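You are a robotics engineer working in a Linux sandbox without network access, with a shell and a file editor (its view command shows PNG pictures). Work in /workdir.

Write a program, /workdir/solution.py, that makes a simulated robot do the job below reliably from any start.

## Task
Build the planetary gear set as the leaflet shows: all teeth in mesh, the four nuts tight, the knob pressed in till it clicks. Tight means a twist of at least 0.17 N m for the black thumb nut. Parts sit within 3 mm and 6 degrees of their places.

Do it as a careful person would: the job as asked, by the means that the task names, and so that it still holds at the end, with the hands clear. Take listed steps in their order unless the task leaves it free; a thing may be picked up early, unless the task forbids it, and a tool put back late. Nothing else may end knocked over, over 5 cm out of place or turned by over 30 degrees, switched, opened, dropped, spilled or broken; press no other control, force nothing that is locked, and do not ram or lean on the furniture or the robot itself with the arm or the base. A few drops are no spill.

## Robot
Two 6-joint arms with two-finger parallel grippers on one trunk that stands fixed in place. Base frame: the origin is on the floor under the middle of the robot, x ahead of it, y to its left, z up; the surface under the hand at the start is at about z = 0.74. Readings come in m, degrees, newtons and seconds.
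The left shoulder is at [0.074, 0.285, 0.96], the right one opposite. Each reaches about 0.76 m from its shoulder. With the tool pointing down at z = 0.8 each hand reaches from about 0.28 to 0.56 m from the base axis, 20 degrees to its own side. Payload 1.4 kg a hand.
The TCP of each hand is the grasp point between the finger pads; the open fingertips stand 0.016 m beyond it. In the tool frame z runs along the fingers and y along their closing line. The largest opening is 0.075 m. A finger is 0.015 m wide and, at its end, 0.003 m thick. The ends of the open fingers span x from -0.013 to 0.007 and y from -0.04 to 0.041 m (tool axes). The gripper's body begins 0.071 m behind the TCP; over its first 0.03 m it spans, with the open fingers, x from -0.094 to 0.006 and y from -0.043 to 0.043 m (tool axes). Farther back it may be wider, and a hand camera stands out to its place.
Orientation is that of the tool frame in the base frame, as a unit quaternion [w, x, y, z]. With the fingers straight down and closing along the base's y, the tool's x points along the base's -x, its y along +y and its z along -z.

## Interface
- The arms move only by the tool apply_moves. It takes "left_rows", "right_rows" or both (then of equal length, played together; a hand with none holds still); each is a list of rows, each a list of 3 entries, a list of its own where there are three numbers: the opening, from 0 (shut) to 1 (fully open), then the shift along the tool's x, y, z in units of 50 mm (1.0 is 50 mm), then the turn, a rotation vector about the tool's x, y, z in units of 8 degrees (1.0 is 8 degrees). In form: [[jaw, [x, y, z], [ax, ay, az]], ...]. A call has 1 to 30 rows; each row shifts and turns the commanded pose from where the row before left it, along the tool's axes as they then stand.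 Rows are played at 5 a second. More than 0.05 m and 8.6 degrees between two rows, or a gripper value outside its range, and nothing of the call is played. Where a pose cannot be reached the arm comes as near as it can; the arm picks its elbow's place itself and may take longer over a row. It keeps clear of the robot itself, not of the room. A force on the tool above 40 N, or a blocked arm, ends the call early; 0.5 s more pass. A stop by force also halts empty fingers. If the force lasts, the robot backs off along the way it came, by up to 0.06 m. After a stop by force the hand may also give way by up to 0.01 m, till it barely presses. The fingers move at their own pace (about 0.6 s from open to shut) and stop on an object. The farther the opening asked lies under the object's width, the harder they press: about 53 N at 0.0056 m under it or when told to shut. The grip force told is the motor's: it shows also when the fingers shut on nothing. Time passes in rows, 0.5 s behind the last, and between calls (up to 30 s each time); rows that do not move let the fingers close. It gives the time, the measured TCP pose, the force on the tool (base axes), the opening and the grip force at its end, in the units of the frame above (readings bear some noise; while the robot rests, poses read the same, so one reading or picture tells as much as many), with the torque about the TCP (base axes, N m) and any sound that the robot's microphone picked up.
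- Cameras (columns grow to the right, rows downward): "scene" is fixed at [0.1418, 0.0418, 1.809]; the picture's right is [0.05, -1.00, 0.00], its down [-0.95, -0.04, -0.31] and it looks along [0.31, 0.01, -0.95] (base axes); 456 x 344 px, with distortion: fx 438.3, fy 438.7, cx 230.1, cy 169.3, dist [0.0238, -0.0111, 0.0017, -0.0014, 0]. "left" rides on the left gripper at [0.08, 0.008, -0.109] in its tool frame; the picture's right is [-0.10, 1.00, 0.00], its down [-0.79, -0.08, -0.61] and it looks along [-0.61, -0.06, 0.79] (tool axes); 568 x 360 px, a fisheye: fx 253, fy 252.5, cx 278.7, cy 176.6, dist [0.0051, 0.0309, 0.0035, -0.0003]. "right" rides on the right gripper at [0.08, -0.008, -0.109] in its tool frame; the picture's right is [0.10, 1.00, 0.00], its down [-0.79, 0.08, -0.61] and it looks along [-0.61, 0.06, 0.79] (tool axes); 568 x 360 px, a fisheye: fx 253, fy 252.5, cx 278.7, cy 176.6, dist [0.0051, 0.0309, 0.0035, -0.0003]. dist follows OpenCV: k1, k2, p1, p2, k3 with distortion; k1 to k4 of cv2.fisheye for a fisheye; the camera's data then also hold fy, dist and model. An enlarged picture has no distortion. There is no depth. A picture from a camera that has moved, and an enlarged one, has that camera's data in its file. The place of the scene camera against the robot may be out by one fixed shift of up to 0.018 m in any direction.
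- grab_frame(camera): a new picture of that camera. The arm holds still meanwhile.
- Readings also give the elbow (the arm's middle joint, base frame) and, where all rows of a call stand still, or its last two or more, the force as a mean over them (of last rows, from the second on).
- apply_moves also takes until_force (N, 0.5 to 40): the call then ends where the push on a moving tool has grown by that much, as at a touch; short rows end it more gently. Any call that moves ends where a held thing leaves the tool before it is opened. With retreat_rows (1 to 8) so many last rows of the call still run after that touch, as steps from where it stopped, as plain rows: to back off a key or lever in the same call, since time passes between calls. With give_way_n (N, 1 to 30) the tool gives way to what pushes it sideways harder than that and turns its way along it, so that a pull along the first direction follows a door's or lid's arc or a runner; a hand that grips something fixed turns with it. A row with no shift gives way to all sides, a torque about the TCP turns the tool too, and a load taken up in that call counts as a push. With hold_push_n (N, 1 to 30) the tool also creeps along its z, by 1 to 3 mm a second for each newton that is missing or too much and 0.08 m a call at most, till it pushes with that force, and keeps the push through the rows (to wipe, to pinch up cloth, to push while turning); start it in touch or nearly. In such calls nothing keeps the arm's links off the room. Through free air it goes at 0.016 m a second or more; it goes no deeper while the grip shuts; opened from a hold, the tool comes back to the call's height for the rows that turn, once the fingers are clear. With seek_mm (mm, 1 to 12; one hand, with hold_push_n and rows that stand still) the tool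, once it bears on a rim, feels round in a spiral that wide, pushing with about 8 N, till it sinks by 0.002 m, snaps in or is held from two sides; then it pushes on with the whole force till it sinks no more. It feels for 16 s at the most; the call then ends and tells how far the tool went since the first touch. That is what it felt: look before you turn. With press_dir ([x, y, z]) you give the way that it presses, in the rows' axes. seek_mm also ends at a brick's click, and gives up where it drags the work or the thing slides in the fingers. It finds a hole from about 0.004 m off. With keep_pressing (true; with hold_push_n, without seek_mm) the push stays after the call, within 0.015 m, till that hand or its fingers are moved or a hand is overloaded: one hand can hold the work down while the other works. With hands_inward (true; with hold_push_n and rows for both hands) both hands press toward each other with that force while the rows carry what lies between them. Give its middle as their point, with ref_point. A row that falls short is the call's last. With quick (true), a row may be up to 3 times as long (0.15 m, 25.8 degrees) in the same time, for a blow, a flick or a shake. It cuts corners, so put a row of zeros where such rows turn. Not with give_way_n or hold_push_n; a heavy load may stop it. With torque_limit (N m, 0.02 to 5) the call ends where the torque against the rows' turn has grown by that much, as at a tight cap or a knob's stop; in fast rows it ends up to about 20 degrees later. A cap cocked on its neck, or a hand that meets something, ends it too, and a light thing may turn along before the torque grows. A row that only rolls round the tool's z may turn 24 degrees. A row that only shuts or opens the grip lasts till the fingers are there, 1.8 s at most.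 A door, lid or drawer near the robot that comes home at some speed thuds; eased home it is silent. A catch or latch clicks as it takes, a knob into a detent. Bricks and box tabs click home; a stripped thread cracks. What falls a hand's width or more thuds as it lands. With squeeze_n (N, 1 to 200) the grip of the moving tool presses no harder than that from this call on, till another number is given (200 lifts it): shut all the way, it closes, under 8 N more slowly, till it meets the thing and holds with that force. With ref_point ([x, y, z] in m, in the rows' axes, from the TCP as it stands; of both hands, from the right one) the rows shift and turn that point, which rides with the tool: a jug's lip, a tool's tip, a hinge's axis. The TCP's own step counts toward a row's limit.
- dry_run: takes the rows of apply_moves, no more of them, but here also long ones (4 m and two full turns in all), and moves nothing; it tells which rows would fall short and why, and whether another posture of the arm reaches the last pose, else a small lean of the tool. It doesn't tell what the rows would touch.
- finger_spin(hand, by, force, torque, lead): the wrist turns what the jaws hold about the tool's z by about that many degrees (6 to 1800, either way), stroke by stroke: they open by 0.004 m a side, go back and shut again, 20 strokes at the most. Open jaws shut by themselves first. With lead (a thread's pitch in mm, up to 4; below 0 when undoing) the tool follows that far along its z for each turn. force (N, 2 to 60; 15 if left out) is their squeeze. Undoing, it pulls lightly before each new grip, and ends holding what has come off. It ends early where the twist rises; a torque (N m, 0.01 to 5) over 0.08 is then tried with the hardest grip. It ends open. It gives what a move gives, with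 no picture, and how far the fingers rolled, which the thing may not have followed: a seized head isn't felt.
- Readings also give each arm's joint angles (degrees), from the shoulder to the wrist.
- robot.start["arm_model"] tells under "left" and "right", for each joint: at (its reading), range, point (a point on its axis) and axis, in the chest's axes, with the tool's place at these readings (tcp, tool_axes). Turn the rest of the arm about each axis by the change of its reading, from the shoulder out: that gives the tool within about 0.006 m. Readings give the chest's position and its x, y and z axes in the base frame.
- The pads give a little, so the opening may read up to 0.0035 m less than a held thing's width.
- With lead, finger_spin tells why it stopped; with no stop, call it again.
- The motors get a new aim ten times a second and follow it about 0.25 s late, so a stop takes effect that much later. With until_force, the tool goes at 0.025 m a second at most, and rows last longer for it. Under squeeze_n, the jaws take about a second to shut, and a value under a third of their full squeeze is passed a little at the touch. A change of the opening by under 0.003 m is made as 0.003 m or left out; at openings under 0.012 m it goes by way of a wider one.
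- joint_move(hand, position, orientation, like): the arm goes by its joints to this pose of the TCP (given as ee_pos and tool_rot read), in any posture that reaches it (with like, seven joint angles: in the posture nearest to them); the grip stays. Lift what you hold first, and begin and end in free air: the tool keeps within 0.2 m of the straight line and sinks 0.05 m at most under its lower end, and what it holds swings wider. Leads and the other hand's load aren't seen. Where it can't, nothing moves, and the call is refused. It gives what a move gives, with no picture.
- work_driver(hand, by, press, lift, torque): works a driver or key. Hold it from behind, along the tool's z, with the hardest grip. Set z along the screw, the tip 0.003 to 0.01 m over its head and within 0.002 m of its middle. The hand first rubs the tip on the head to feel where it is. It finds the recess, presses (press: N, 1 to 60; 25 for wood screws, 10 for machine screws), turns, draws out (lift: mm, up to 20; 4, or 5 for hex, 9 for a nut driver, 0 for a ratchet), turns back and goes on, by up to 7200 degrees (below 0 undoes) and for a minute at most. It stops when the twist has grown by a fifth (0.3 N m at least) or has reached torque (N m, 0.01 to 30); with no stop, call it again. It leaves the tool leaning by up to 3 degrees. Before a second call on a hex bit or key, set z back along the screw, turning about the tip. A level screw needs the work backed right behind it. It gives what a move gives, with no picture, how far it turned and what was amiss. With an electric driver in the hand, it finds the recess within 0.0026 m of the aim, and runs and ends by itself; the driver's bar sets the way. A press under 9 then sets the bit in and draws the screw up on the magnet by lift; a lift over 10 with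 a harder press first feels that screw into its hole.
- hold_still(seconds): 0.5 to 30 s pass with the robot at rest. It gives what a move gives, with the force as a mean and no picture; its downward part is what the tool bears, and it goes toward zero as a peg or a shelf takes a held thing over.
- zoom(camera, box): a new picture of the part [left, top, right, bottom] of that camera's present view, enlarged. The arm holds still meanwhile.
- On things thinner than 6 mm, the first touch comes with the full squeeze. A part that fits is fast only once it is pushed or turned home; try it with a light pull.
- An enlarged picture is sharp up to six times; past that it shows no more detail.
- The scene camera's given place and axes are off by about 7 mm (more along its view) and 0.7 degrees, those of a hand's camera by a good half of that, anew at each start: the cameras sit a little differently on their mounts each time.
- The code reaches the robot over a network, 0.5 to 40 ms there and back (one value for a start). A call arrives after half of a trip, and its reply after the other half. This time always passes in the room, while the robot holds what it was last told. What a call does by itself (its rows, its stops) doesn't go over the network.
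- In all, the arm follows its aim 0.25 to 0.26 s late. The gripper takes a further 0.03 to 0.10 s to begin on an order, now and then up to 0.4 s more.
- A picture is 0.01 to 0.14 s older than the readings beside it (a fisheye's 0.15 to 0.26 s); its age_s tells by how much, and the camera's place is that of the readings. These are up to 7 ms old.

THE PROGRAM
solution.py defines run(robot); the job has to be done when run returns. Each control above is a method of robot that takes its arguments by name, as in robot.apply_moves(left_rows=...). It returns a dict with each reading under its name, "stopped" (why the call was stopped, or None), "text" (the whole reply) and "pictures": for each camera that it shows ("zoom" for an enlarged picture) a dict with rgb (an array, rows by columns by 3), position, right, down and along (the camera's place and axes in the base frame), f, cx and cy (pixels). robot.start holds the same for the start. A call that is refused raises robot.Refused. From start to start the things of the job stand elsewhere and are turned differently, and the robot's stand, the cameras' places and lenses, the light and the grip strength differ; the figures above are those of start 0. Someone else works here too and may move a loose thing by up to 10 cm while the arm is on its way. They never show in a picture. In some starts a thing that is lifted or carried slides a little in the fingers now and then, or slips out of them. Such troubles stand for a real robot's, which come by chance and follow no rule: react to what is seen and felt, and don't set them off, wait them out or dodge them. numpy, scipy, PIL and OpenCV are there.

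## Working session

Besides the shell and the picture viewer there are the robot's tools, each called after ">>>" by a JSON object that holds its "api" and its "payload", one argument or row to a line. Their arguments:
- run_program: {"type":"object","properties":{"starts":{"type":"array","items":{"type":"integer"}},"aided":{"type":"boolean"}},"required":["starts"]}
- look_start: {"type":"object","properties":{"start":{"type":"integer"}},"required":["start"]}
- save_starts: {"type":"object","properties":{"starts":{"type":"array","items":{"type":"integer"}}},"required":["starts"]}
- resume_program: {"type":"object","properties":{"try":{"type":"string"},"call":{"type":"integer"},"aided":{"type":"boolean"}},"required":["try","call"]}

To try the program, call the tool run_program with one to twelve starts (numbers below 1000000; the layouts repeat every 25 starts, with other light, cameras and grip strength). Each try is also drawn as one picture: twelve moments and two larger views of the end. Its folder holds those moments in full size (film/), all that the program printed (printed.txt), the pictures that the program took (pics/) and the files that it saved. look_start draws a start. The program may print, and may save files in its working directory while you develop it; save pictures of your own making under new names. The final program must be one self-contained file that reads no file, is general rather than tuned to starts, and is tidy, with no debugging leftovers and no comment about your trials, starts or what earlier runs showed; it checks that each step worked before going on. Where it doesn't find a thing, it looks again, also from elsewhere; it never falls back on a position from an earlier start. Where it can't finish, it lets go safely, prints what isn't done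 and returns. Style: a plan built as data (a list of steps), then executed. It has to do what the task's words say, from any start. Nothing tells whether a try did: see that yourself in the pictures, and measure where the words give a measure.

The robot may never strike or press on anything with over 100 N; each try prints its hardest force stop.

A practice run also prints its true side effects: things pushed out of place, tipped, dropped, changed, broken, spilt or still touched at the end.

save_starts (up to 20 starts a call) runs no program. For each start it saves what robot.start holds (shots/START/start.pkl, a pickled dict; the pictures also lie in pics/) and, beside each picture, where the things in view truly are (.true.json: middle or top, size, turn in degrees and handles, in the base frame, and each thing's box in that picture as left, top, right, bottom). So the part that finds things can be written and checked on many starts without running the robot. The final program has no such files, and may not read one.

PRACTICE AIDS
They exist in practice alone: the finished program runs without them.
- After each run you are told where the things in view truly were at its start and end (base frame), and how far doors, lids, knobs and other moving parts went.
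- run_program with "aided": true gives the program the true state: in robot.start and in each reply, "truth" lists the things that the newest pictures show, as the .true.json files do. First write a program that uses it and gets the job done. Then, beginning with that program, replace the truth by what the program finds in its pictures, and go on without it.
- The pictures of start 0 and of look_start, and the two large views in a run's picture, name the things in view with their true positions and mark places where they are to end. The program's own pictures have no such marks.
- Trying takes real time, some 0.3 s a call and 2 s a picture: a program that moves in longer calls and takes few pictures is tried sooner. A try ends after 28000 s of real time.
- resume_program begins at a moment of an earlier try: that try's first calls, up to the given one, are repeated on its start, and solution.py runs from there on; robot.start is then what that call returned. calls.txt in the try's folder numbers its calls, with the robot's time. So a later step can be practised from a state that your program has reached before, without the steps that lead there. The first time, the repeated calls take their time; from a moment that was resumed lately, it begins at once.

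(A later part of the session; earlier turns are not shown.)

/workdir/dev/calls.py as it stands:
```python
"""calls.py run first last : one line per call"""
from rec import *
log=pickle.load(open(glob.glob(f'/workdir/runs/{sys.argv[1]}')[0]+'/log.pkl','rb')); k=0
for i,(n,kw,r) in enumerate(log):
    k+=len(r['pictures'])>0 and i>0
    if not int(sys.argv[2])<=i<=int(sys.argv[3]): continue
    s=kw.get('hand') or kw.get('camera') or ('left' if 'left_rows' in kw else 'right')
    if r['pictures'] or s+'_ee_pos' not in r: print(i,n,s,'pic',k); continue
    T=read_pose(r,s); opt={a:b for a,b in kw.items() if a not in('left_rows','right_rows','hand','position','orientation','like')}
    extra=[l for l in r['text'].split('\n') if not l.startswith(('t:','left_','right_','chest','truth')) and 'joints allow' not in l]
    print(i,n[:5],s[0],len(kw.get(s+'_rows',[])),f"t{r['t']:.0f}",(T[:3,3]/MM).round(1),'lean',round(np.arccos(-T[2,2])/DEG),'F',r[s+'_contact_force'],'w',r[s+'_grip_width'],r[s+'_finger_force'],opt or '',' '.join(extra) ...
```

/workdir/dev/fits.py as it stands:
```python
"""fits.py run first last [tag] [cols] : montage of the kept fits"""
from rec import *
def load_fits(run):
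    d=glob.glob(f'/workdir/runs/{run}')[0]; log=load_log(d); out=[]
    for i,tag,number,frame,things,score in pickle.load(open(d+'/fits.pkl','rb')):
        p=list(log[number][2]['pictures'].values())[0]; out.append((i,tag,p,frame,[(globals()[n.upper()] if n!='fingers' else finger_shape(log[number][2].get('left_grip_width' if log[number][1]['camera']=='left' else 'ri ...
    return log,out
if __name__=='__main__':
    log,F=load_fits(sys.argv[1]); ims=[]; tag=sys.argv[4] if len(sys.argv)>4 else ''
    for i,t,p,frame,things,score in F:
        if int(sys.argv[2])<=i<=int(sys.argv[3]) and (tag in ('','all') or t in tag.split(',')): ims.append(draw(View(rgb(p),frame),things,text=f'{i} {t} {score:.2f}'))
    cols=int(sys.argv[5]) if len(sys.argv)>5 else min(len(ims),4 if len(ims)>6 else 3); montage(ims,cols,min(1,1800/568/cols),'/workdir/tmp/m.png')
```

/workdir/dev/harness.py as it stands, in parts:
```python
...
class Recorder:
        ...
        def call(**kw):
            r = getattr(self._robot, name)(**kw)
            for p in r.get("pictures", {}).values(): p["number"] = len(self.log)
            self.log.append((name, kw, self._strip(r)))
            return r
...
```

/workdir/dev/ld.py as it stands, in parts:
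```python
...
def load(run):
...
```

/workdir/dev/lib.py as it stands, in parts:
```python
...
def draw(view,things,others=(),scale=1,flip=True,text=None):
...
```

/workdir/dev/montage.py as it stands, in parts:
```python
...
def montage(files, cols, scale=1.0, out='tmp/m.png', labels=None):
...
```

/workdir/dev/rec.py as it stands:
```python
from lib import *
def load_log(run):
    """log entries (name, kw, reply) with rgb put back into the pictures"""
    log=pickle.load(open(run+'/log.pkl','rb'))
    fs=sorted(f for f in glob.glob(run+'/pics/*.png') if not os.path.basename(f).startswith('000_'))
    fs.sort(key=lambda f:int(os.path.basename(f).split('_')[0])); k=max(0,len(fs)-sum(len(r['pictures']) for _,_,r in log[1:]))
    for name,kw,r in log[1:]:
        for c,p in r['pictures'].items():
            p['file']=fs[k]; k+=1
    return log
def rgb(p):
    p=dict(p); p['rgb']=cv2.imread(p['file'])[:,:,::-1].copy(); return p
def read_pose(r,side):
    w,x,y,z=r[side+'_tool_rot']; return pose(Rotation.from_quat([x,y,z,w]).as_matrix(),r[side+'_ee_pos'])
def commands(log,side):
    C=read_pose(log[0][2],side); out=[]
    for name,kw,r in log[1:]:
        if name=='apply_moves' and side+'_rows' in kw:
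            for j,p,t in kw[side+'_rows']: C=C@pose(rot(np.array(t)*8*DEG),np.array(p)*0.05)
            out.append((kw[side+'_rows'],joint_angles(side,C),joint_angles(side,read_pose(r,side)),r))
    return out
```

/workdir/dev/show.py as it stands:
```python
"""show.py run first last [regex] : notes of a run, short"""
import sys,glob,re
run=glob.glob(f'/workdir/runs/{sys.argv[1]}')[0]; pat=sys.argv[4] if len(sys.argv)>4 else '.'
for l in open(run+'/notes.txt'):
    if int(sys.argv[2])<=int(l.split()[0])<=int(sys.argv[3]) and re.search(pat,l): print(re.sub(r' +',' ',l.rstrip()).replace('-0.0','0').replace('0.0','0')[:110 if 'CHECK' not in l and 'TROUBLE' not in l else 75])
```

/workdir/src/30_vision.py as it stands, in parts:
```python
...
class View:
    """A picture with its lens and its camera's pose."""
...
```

```bash
cd /workdir && s() { echo "== $1"; python dev/show.py 029_start$1 $2 $3 "${4:-.}"; }; s 1 213 239 'grip|held [01]|miss|sink'| head -14; s 1 365 377; s 1 601 612; s 5 173 184; s 10 189 200; s 19 328 339; cd dev; python calls.py 029_start1 366 376 | cut -c1-150;  python calls.py 029_start10 190 199 | cut -c1-150
```

```text
== 1
218 grip [1.4 -0.4 0.9 0.2 -0.4 0.4] width 10.50
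221 held 0.80 [-0.3 -0.1 -0.7 0 0 -0.1]
222 miss [-0.4 -1.5 -5.5 -0.3 -0.2 0] TRUE [0.1 -2.8] foot 66 tilt 0
225 miss [-0.3 0.1 0.8 -0.2 0.1 0] TRUE [0.1 -0.8] foot 60 tilt 1
226 sink 54.50 turn 0 at 52.33 [0.5 -0.1 0 -0.2 -0.1] [-0.7 0.5 0]
227 sink 15.50 turn 0 at 29.71 [0.3 -0.3 0.1 -0.3 -0.1] [-0.6 0.3 1.5]
228 sink 15.50 turn 0 at 16.29 [0 -0.2 0 -0.4 -0.1] [-0.1 0.2 2.7]
229 sink 15.50 turn 0 at 16.29 [0 -0.2 0 -0.4 -0.1] [-1.1 0.4 3.0]
231 held 0.84 [0.1 0 -0.2 -0.1 0 -0.3]
232 miss [2.0 -2.6 -3.7 -0.3 0.2 0] TRUE [2.1 -3.8] foot 64 tilt 1
235 miss [-0.4 -0.4 0 -0.1 0 0] TRUE [0.1 -0.8] foot 61 tilt 0
236 sink 54.50 turn 0 at 51.95 [0 0 -0.1 -0.3 -0.1] [0.3 -0.8 0.4]
237 sink 15.50 turn 0 at 29.19 [-0.3 -0.6 -0.2 -0.3 0] [-0.6 0.3 0.8]
== 1
365 seen planet 0.89 tilt 15.54 [595.3 -12.2 755.7] moved [8.6 4.1 -1.3]
365 grasp left fit lean 37.65 in part 52.50 open 38.00
368 seen planet 0.59 tilt 23.45 [598.7 -13.1 759.0] moved [3.3 -0.9 3.3]
369 settle [14.6 -7.7 9.5 -0.7 -1.4 -0.2]
370 settle [16.4 -8.6 10 -1.0 -1.7 0.1]
371 settle [19.1 -9.2 10 -1.2 -2.0 0.1]
372 settle [21.3 -11.8 10.7 -1.7 -2.5 -0.2]
373 settle [21.3 -12.2 10.6 -1.6 -2.9 0.1]
376 TROUBLE the hand did not get to the planet ri(1,0,z14) bu(-0,0,z14) bu(
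== 1
601 seen bridge 0.63 tilt 0.94 [506.2 422.9 751.0] moved [6.6 -2.9 1.0]
601 grasp left fit lean 00 in part 00 open 38.00
603 seen bridge 0.68 tilt 0.87 [506.2 421.0 751.1] moved [-0.1 -1.9 0.2]
604 settle [2.2 -3.0 0.7 -0.4 -0.2 -0.2]
605 settle [2.2 -0.7 0.4 -0.3 -0.2 -0.2]
606 settle [3.4 0.5 1.5 0.1 -0.4 0.3]
607 settle [5.0 0.5 2.4 0.4 -0.5 -0.2]
608 settle [5.3 1.6 2.7 0.4 -1.0 -0.2]
611 TROUBLE the hand did not get to the bridge ri(-2,-1,z14) su(-1,-1,z14) 
== 5
173 seen bushing 0.96 tilt 91.36 [499.3 -121.1 746.0] moved [0.2 0.1 -0.3]
173 grasp right stand lean 51.14 in part 37.50 open 28.30
175 seen bushing 0.77 tilt 89.94 [497.0 -120.7 746.0] moved [-2.3 0.4 0]
176 settle [-0.5 -1.6 -5.1 -0.4 0.4 0.2]
177 settle [-2.9 -1.5 -4.9 -0.2 0.8 0]
178 settle [-3.3 -0.7 -4.8 -0.2 0.7 0.1]
179 settle [-3.6 -1.2 -4.8 -0.5 0.8 0.1]
180 settle [-3.2 -1.6 -4.3 -0.4 0.9 0.3]
183 TROUBLE the hand did not get to the bushing ri(0,0,z14) bu(-0,-0,z14)
== 10
189 seen bushing 0.92 tilt 0.99 [567.4 -127.0 756.8] moved [6.4 7.9 -1.2]
189 grasp right fit lean 15.00 in part 15.00 open 28.30
191 seen bushing 0.92 tilt 0.70 [567.8 -126.0 758.0] moved [0.4 1.0 1.2]
192 settle [0.3 -0.1 -3.1 0 0.3 0.1]
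193 settle [1.8 1.0 -0.5 -0.2 -0.1 -0.1]
194 settle [7.2 2.6 5.9 0.3 -1.3 -0.1]
195 settle [7.6 3.0 6.8 0.6 -1.3 0]
196 settle [9.7 2.5 8.8 0.6 -1.9 0.1]
199 TROUBLE the hand did not get to the bushing ri(0,1,z14) bu(0,1,z14) bu(
== 19
328 seen planet 0.87 tilt 17.00 [600.7 -395.5 757.3] moved [8.9 2.5 0.3]
328 grasp right fit lean 20.50 in part 37.50 open 38.00
330 seen planet 0.89 tilt 16.99 [600.8 -395.8 757.5] moved [0.1 -0.3 0.2]
331 settle [-1.5 -2.4 3.0 -0.6 -0.2 -0.1]
332 settle [-0.6 -0.8 4.9 -0.4 -0.4 -0.1]
333 settle [-7.8 0.5 -4.0 0.1 0.8 0]
334 settle [-7.7 0.6 -4.5 0.1 0.9 -0.1]
335 settle [-6.9 0.3 -4.9 0 0.8 0.1]
338 TROUBLE the hand did not get to the planet ri(-1,1,z14) bu(-0,-0,z14) p
366 apply r 20 t819 [ 275.  -405.5  964.5] lean 2 F [0.1, -0.2, -1.7] w 0.0749 0.1  
367 apply l 26 t824 [586.9 -10.  792.6] lean 37 F [0.3, -0.4, 1.0] w 0.0378 0.0  
368 zoom left pic 118
369 apply l 19 t829 [579.2  -2.8 765.2] lean 27 F [1.2, -0.1, 2.1] w 0.0378 0.0  
370 apply l 21 t834 [577.4  -1.8 764.7] lean 27 F [-1.9, 0.6, 0.5] w 0.0374 0.1  
371 apply l 21 t838 [574.8  -1.2 764.8] lean 26 F [-1.8, -0.2, 3.2] w 0.0374 0.0  
372 apply l 21 t843 [572.7   1.2 764.2] lean 26 F [-0.2, -0.9, 3.9] w 0.0374 0.0  
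373 apply l 21 t848 [572.7   1.7 764.3] lean 25 F [-1.7, 0.5, 3.0] w 0.0374 0.1  
374 apply l 1 t848 [572.3   1.7 764.5] lean 26 F [-0.4, 2.1, 1.6] w 0.0374 0.1  
375 apply l 2 t850 [572.4   1.6 764.8] lean 26 F [-0.8, 0.1, 1.2] w 0.0374 0.1  
376 apply l 3 t851 [563.5   7.5 772.8] lean 23 F [1.8, -0.6, -0.7] w 0.0378 0.0  
190 apply r 8 t426 [ 564.1 -128.9  796.5] lean 15 F [-0.8, -0.2, -0.1] w 0.0281 0.0  
191 zoom right pic 70
192 apply r 12 t429 [ 566.7 -127.1  779.7] lean 16 F [0.1, 0.7, -0.5] w 0.0281 0.1  
193 apply r 22 t434 [ 565.4 -128.2  777.1] lean 15 F [0.9, -0.1, 0.0] w 0.0281 0.1  
194 apply r 22 t439 [ 560.2 -129.7  770.7] lean 14 F [-0.8, -0.6, 0.4] w 0.0281 0.0  
195 apply r 22 t444 [ 559.8 -130.   769.8] lean 14 F [1.0, -0.5, -0.4] w 0.0281 0.0  
196 apply r 22 t449 [ 557.8 -129.5  767.8] lean 13 F [-1.6, -0.6, 0.7] w 0.0281 0.0  
197 apply r 1 t449 [ 553.4 -131.7  765.5] lean 12 F [1.7, 0.7, 0.3] w 0.0281 0.1  
198 apply r 2 t450 [ 553.3 -131.7  765.2] lean 12 F [1.0, 0.2, 0.2] w 0.0281 0.2  
199 apply r 3 t451 [ 549.8 -132.5  783.6] lean 11 F [-1.5, -0.4, 0.2] w 0.0281 0.0  
```

```bash
cd /workdir/dev && cat joints.py | head -12; python - <<'EOF'
import pickle,glob
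for run,calls in (('029_start10',(190,193,196)),('029_start1',(367,369,604,608)),('029_start19',(331,333)),('029_start5',(176,))):
    log=pickle.load(open(f'/workdir/runs/{run}/log.pkl','rb'))
    for c in calls:
        n,kw,r=log[c]; s='left' if 'left_rows' in kw else 'right'; print(run,c,r[s+'_joint angles'])
for run,a,b in (('029_start5',349,356),('029_start19',364,369)):
    log=pickle.load(open(f'/workdir/runs/{run}/log.pkl','rb'))
    for c in range(a,b):
        n,kw,r=log[c]; s='left' if 'left_rows' in kw else 'right'
        print(run,c,n,len(kw.get(s+'_rows',[])),r.get(s+'_ee_pos'),r.get(s+'_joint angles'),[l[:230] for l in r['text'].split('\n') if not l.startswith(('t:','left_','right_','chest','truth'))])
EOF
cat > multi.py <<'EOF'
"""multi.py cols run:call[:tag] ... : montage of kept fits from several runs"""
from fits import *
ims=[]; cache={}
for spec in sys.argv[2:]:
    run,call,*tag=spec.split(':')
    if run not in cache: cache[run]=load_fits(run)[1]
    for i,t,p,frame,things,score in cache[run]:
        if i==int(call) and (not tag or t==tag[0]): ims.append(draw(View(rgb(p),frame),[x for x in things if x[0].name!='fingers'][:1 if t=='base' else 9],text=f'{run[4:]} {i} {t} {score:.2f}')); break
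cols=int(sys.argv[1]); montage(ims,cols,min(1,1700/568/cols),'/workdir/tmp/m.png')
EOF
python show.py 029_start3 185 210 'seen'; python show.py 029_start16 189 192; python show.py 029_start1 436 441;python show.py 029_start1 486 490; python show.py 029_start1 637 639; python show.py 029_start10 377 379;  python show.py 029_start19 361 364
```

```text
"""joints.py run first last: commanded and read joint angles"""
from rec import *
log=pickle.load(open(glob.glob(f'/workdir/runs/{sys.argv[1]}*')[0]+'/log.pkl','rb')); C={s:read_pose(log[0][2],s) for s in SHOULDERS}; prev={}
for i,(name,kw,r) in enumerate(log):
    for s in C:
        if name=='joint_move' and kw['hand']==s: w,x,y,z=kw['orientation']; C[s]=pose(Rotation.from_quat([x,y,z,w]).as_matrix(),kw['position'])
        for j,p,t in kw.get(s+'_rows',[]): C[s]=C[s]@pose(rot(np.array(t)*8*DEG),np.array(p)*0.05)
        if s+'_rows' in kw:
            c=joint_angles(s,C[s])/DEG; q=joint_angles(s,read_pose(r,s))/DEG; pc,pq=prev.get(s,(c,q)); prev[s]=c,q
            f=lambda a:' '.join(f'{x:6.2f}' for x in a)
            if int(sys.argv[2])<=i<=int(sys.argv[3]): print(i,s[0],f"{len(kw[s+'_rows']):2d}",'dc',f(c-pc),'| dq',f(q-pq),'| lag',f(c-q),'|',r[s+'_ee_pos'][2],r[s+'_grip_width'])
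029_start10 190 [18.5, 65.9, 0.0, 44.1, 54.7, 89.9, 2.8]
029_start10 193 [18.4, 67.4, 0.0, 45.6, 51.6, 89.6, 2.9]
029_start10 196 [18.6, 68.4, 0.0, 45.8, 52.5, 89.9, 3.3]
029_start1 367 [31.2, 64.2, 0.0, 54.3, 24.9, 97.1, 16.6]
029_start1 369 [30.4, 78.6, 0.0, 28.0, 46.8, 94.9, 16.7]
029_start1 604 [-15.7, 56.5, 0.0, 71.1, 53.2, 89.8, 19.4]
029_start1 608 [-15.7, 56.8, 0.0, 71.3, 53.8, 89.2, 19.5]
029_start19 331 [-12.4, 66.0, 0.0, 49.6, 45.6, 81.8, -10.9]
029_start19 333 [-12.2, 66.3, 0.0, 47.7, 46.2, 82.3, -11.0]
029_start5 176 [28.3, 39.6, 0.0, 124.9, -31.3, 110.4, 15.7]
029_start5 349 apply_moves 4 [0.3229, -0.2276, 0.7832] [9.7, 8.9, 0.0, 148.3, -0.3, 72.6, -32.8] ["right joints allow a turn about the tool's z of: [160.0, -80.0]"]
029_start5 350 apply_moves 13 [0.3082, -0.3209, 0.7868] [-9.0, 2.5, 0.0, 154.8, -3.1, 78.4, -21.1] ["right hand out of reach, approached as far as the arm can: row 6 (row 6: the arm would meet the robot's body; short by 0.025 m and 8.0 degrees)", "right joints allow a turn about the tool's z of: [0.0, -100.0]"]
029_start5 351 apply_moves 1 [0.3094, -0.3212, 0.794] [-8.8, 0.5, 0.0, 154.5, -1.2, 78.7, -20.8] ["right joints allow a turn about the tool's z of: [150.0, -100.0]"]
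029_start5 352 joint_move 0 [0.3099, -0.3207, 0.794] [-8.7, 0.6, 0.0, 154.3, -1.2, 78.6, -21.0] []
029_start5 353 apply_moves 9 [0.3098, -0.3271, 0.7933] [-10.1, 0.8, 0.0, 154.3, -1.3, 79.0, -20.3] ["right hand out of reach, approached as far as the arm can: row 1 (row 1: the arm would meet the robot's body; short by 0.005 m and 2.0 degrees)", "right joints allow a turn about the tool's z of: [0.0, -100.0]"]
029_start5 354 apply_moves 1 [0.3093, -0.3285, 0.7974] [-10.5, -0.3, 0.0, 153.9, 0.1, 78.7, -20.4] ["right joints allow a turn about the tool's z of: [150.0, -100.0]"]
029_start5 355 joint_move 0 [0.3088, -0.3266, 0.7971] [-10.0, -0.2, 0.0, 153.9, 0.3, 79.0, -20.4] []
029_start19 364 zoom 0 None None ['5.28 times; it has an f, cx and cy of its own']
029_start19 365 apply_moves 23 [0.3149, -0.2291, 0.8214] [20.1, -7.7, 0.0, 156.8, -3.3, 103.8, 26.0] ["right hand out of reach, approached as far as the arm can: row 12 (row 12: the arm would meet the robot's body; short by 0.019 m and 3.0 degrees)", "right joints allow a turn about the tool's z of: [90.0, 0.0]"]
029_start19 366 apply_moves 1 [0.3139, -0.2297, 0.8276] [20.0, -9.8, 0.0, 156.5, -1.1, 103.8, 26.1] ["right joints allow a turn about the tool's z of: [90.0, -160.0]"]
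029_start19 367 joint_move 0 [0.3148, -0.2275, 0.828] [20.7, -9.7, 0.0, 156.6, -1.6, 104.3, 26.4] []
029_start19 368 apply_moves 12 [0.3106, -0.2751, 0.8231] [10.6, -11.9, 0.0, 159.7, -2.5, 103.9, 25.6] ["right hand out of reach, approached as far as the arm can: row 3 (row 3: the arm would meet the robot's body; short by 0.023 m and 4.0 degrees)", "right joints allow a turn about the tool's z of: [90.0, 0.0]"]
186 seen bushing 0.96 tilt 89.96 [604.5 -311.0 749.1] moved [22.0 -1.7 -8.9]
187 seen bushing 0.76 tilt 9.66 [591.3 -311.1 755.9] moved [-13.2 -0.2 6.9]
189 seen bushing 0.67 tilt 7.83 [596.9 -310.9 747.0] moved [5.7 0.2 -9.0]
207 seen bushing 0.70 tilt 7.02 [599.0 -309.9 741.3] moved [2.1 1.0 -5.6]
209 seen bushing 0.63 tilt 11.15 [597.9 -310.5 743.2] moved [-1.2 -0.6 1.9]
190 seen bushing 0.70 tilt 88.57 [629.6 -241.5 744.1] moved [12.2 1.6 -13.9]
191 seen bushing 0.71 tilt 88.70 [630 -241.5 743.9] moved [0.3 0 -0.2]
191 TROUBLE there is no good grip on the bushing ri(0,0,z14) bu(-0,-1,z14) 
436 held tight 0.29 free 0.67 [1.6 -0.3 -4.0 2.2 10 1.4]
436 held 0.67 [1.3 0.1 -2.5 0.9 10 0.3]
437 base 0.47 [1.6 -0.4 -0.8 0 -0.2 0.9]
437 miss [-3.7 0.4 -6.8 9.7 2.8 1.7] TRUE [-3.9 -1.8] foot 66 tilt 9
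437 settle [-3.7 0.4 -6.8 9.7 2.8 1.7]
438 settle [-5.5 -5.3 -0.5 -0.9 1.0 -0.2]
439 settle [-3.2 -1.6 -6.6 -0.5 -0.1 0.3]
440 settle [-2.7 -4.0 -6.5 -1.5 0.7 -0.3]
441 base 0.37 [-1.7 0.3 -1.8 -0.1 -0.3 0.3]
441 TROUBLE the base is not where it was ri(-1,-1,z14) bu(1,0,z14) pl(-4,-4
486 grip [0.2 0.2 0.2 0.2 0.1 0.1] width 20.30
489 held tight 0.91 free 0.91 [0 0 0 -0.1 0 0]
489 held 0.91 [0.1 -0.1 -0.4 -0.1 0 -0.3]
490 base 0.41 [0.6 -1.3 1.7 0.2 -0.1 -0.2]
490 TROUBLE the base is not where it was ri(-1,-1,z14) bu(1,0,z14) pl(-3,0,
638 held tight 0.53 free 0.56 [0.1 0 -0.1 -0.1 1.0 0]
638 held 0.56 [1.7 1.3 -0.4 -1.5 0.4 -87.7]
639 base 0.41 [0.7 0.7 2.1 0 -0.3 90.2]
639 TROUBLE the base is not where it was ri(-2,-1,z14) su(-1,-1,z14) br(0,4
639 TROUBLE no pose within reach ri(-2,-1,z14) su(-1,-1,z14) br(0,4,z63,t1)
639 TROUBLE no pose within reach ri(-2,-1,z14) su(-1,-1,z14) br(0,4,z63,t1)
639 TROUBLE no pose within reach ri(-2,-1,z14) su(-1,-1,z14) br(0,4,z63,t1)
639 TROUBLE no pose within reach ri(-2,-1,z14) su(-1,-1,z14) br(0,4,z63,t1)
639 TROUBLE no pose within reach ri(-2,-1,z14) su(-1,-1,z14) br(0,4,z63,t1)
639 TROUBLE no pose within reach ri(-2,-1,z14) su(-1,-1,z14) br(0,4,z63,t1)
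639 TROUBLE no pose within reach ri(-2,-1,z14) su(-1,-1,z14) br(0,4,z63,t1)
639 TROUBLE no pose within reach ri(-2,-1,z14) su(-1,-1,z14) br(0,4,z63,t1)
639 TROUBLE no pose within reach ri(-2,-1,z14) su(-1,-1,z14) br(0,4,z63,t1)
639 TROUBLE no pose within reach ri(-2,-1,z14) su(-1,-1,z14) br(0,4,z63,t1)
639 TROUBLE no pose within reach ri(-2,-1,z14) su(-1,-1,z14) br(0,4,z63,t1)
639 TROUBLE no pose within reach ri(-2,-1,z14) su(-1,-1,z14) br(0,4,z63,t1)
639 TROUBLE no pose within reach ri(-2,-1,z14) su(-1,-1,z14) br(0,4,z63,t1)
639 TROUBLE no pose within reach ri(-2,-1,z14) su(-1,-1,z14) br(0,4,z63,t1)
377 settle [7.0 3.1 0.8 0 -0.1 11.9]
378 settle [5.9 2.4 -0.8 0.1 0.2 11.7]
379 base 0.41 [-0.2 0.2 0.8 0.2 -0.1 0]
379 TROUBLE the base is not where it was ri(0,0,z14) bu(-0,-1,z14) pl(5,4,z
361 grip [-0.6 -1.3 -0.3 -0.3 0 0.1] width 20.40
364 held tight 0.92 free 0.92 [0 0 0 0.2 0 0]
364 held 0.92 [0 0.1 -0.1 0.9 -0.1 0.5]
364 TROUBLE the base is not where it was ri(-1,1,z14) bu(-0,-0,z14) pl(1,0,
```

```bash
cd /workdir/dev; sed -i "s#runs/{sys.argv\[1\]}\*'#runs/{sys.argv[1]}'#" joints.py; python joints.py 029_start10 190 199; python joints.py 029_start1 602 609;  python joints.py 029_start19 329 335; python multi.py 4 029_start5:173 029_start5:175 029_start16:191 029_start3:186 029_start3:187 029_start1:368 029_start1:441 029_start1:490 029_start1:639 029_start10:379 029_start19:364:held 029_start1:638
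```

```text
190 r  8 dc   1.17  17.50 -26.61  14.43   1.95   5.51 | dq   1.03  16.88 -25.10  13.42   1.43   5.13 | lag   0.10   1.97  -2.90   1.54   0.17   0.21 | 0.7965 0.0281
192 r 12 dc   0.08   1.94   1.29  -3.24   0.08   0.37 | dq   0.10   1.59   0.74  -2.68   0.15   0.54 | lag   0.08   2.31  -2.35   0.98   0.10   0.04 | 0.7797 0.0281
193 r 22 dc  -0.00   0.00  -0.00   0.00   0.00  -0.00 | dq  -0.15   0.04   0.51  -0.24  -0.36  -0.33 | lag   0.24   2.28  -2.86   1.22   0.46   0.37 | 0.7771 0.0281
194 r 22 dc   0.06   0.46   0.17   0.39   0.15   0.10 | dq   0.06   0.28   0.82   0.09   0.14   0.06 | lag   0.23   2.45  -3.51   1.53   0.46   0.41 | 0.7707 0.0281
195 r 22 dc   0.03   0.16   0.00   0.12   0.09   0.05 | dq   0.04   0.15  -0.10   0.12   0.23   0.14 | lag   0.22   2.46  -3.40   1.52   0.32   0.32 | 0.7698 0.0281
196 r 22 dc  -0.00   0.14   0.00   0.18  -0.07  -0.01 | dq   0.08   0.39  -0.34   0.51  -0.08   0.20 | lag   0.14   2.22  -3.06   1.19   0.33   0.10 | 0.7678 0.0281
197 r  1 dc  -0.18  -0.61   1.33   0.42  -0.32  -0.18 | dq  -0.10  -0.02   0.52   0.54  -0.10  -0.08 | lag   0.06   1.63  -2.25   1.07   0.11  -0.00 | 0.7655 0.0281
198 r  2 dc   0.00   0.00   0.00   0.00   0.00   0.00 | dq   0.04   0.02   0.03  -0.03   0.12   0.03 | lag   0.02   1.60  -2.28   1.10  -0.01  -0.03 | 0.7652 0.0281
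199 r  3 dc  -0.00  -2.32  -2.80   4.29  -0.00  -0.00 | dq   0.06  -1.26  -1.77   3.87   0.09   0.07 | lag  -0.04   0.54  -3.31   1.52  -0.10  -0.10 | 0.7836 0.0281
602 l  8 dc  -0.90   8.81   4.00  -2.51   0.07 -19.94 | dq  -0.40   8.73   3.51  -2.39   0.09 -19.64 | lag  -0.05   2.28  -2.05   0.68   0.25  -0.04 | 0.7853 0.0378
604 l 10 dc  -0.40   2.17   0.94  -2.94   0.09  -0.26 | dq  -0.54   2.45   0.47  -2.58   0.02  -0.43 | lag   0.09   1.99  -1.58   0.31   0.33   0.14 | 0.7644 0.0378
605 l 21 dc   0.52   0.00  -0.00   0.00   0.72   0.80 | dq   0.00  -0.17   0.28  -0.11   0.23   0.00 | lag   0.61   2.17  -1.86   0.42   0.82   0.93 | 0.7647 0.0378
606 l 21 dc  -0.03   0.20  -0.07   0.19   0.18   0.09 | dq  -0.04   0.19  -0.01   0.16   0.35   0.58 | lag   0.62   2.17  -1.92   0.46   0.65   0.44 | 0.7636 0.0378
607 l 21 dc  -0.01   0.06  -0.00   0.07   0.01  -0.19 | dq   0.21  -0.07   0.39  -0.10   0.24  -0.41 | lag   0.40   2.30  -2.31   0.63   0.42   0.66 | 0.7628 0.0378
608 l 21 dc  -0.13   0.13  -0.00   0.18  -0.15  -0.01 | dq  -0.20   0.28  -0.42   0.49  -0.21  -0.20 | lag   0.48   2.14  -1.89   0.32   0.48   0.85 | 0.7625 0.0378
609 l  1 dc  -0.23  -0.56   0.22   0.57  -0.29  -0.57 | dq  -0.09  -0.02  -0.01   0.15   0.01   0.02 | lag   0.34   1.60  -1.65   0.74   0.19   0.26 | 0.7628 0.0378
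329 r  9 dc  -0.22   9.37 -10.62   1.91  -5.36 -13.47 | dq  -0.18   8.93 -10.62   1.92  -5.05 -12.86 | lag   0.02  -1.39   4.65  -2.38   0.40   0.27 | 0.7934 0.0378
331 r 11 dc  -0.03   0.98   3.13  -3.84   0.74   0.46 | dq  -0.11   0.74   2.92  -3.70   0.22   0.09 | lag   0.10  -1.15   4.86  -2.52   0.91   0.63 | 0.7744 0.0378
332 r 21 dc   0.47  -0.00  -0.00   0.00   0.25   0.38 | dq   0.10   0.20  -0.00  -0.01   0.19   0.06 | lag   0.47  -1.35   4.86  -2.50   0.97   0.96 | 0.7725 0.0378
333 r 21 dc   0.00  -0.62  -1.60   0.21   0.17  -0.02 | dq   0.10   0.09  -2.02   0.68   0.35   0.02 | lag   0.36  -2.07   5.28  -2.96   0.79   0.92 | 0.7812 0.0378
334 r 21 dc  -0.05  -0.04  -0.00   0.00   0.00  -0.02 | dq  -0.05  -0.19   0.27  -0.16  -0.17  -0.13 | lag   0.37  -1.92   5.00  -2.80   0.97   1.03 | 0.7817 0.0378
335 r 21 dc  -0.03   0.00  -0.00   0.00   0.05  -0.01 | dq   0.01  -0.24   0.34  -0.01   0.08   0.34 | lag   0.33  -1.69   4.67  -2.79   0.93   0.68 | 0.7822 0.0378
```

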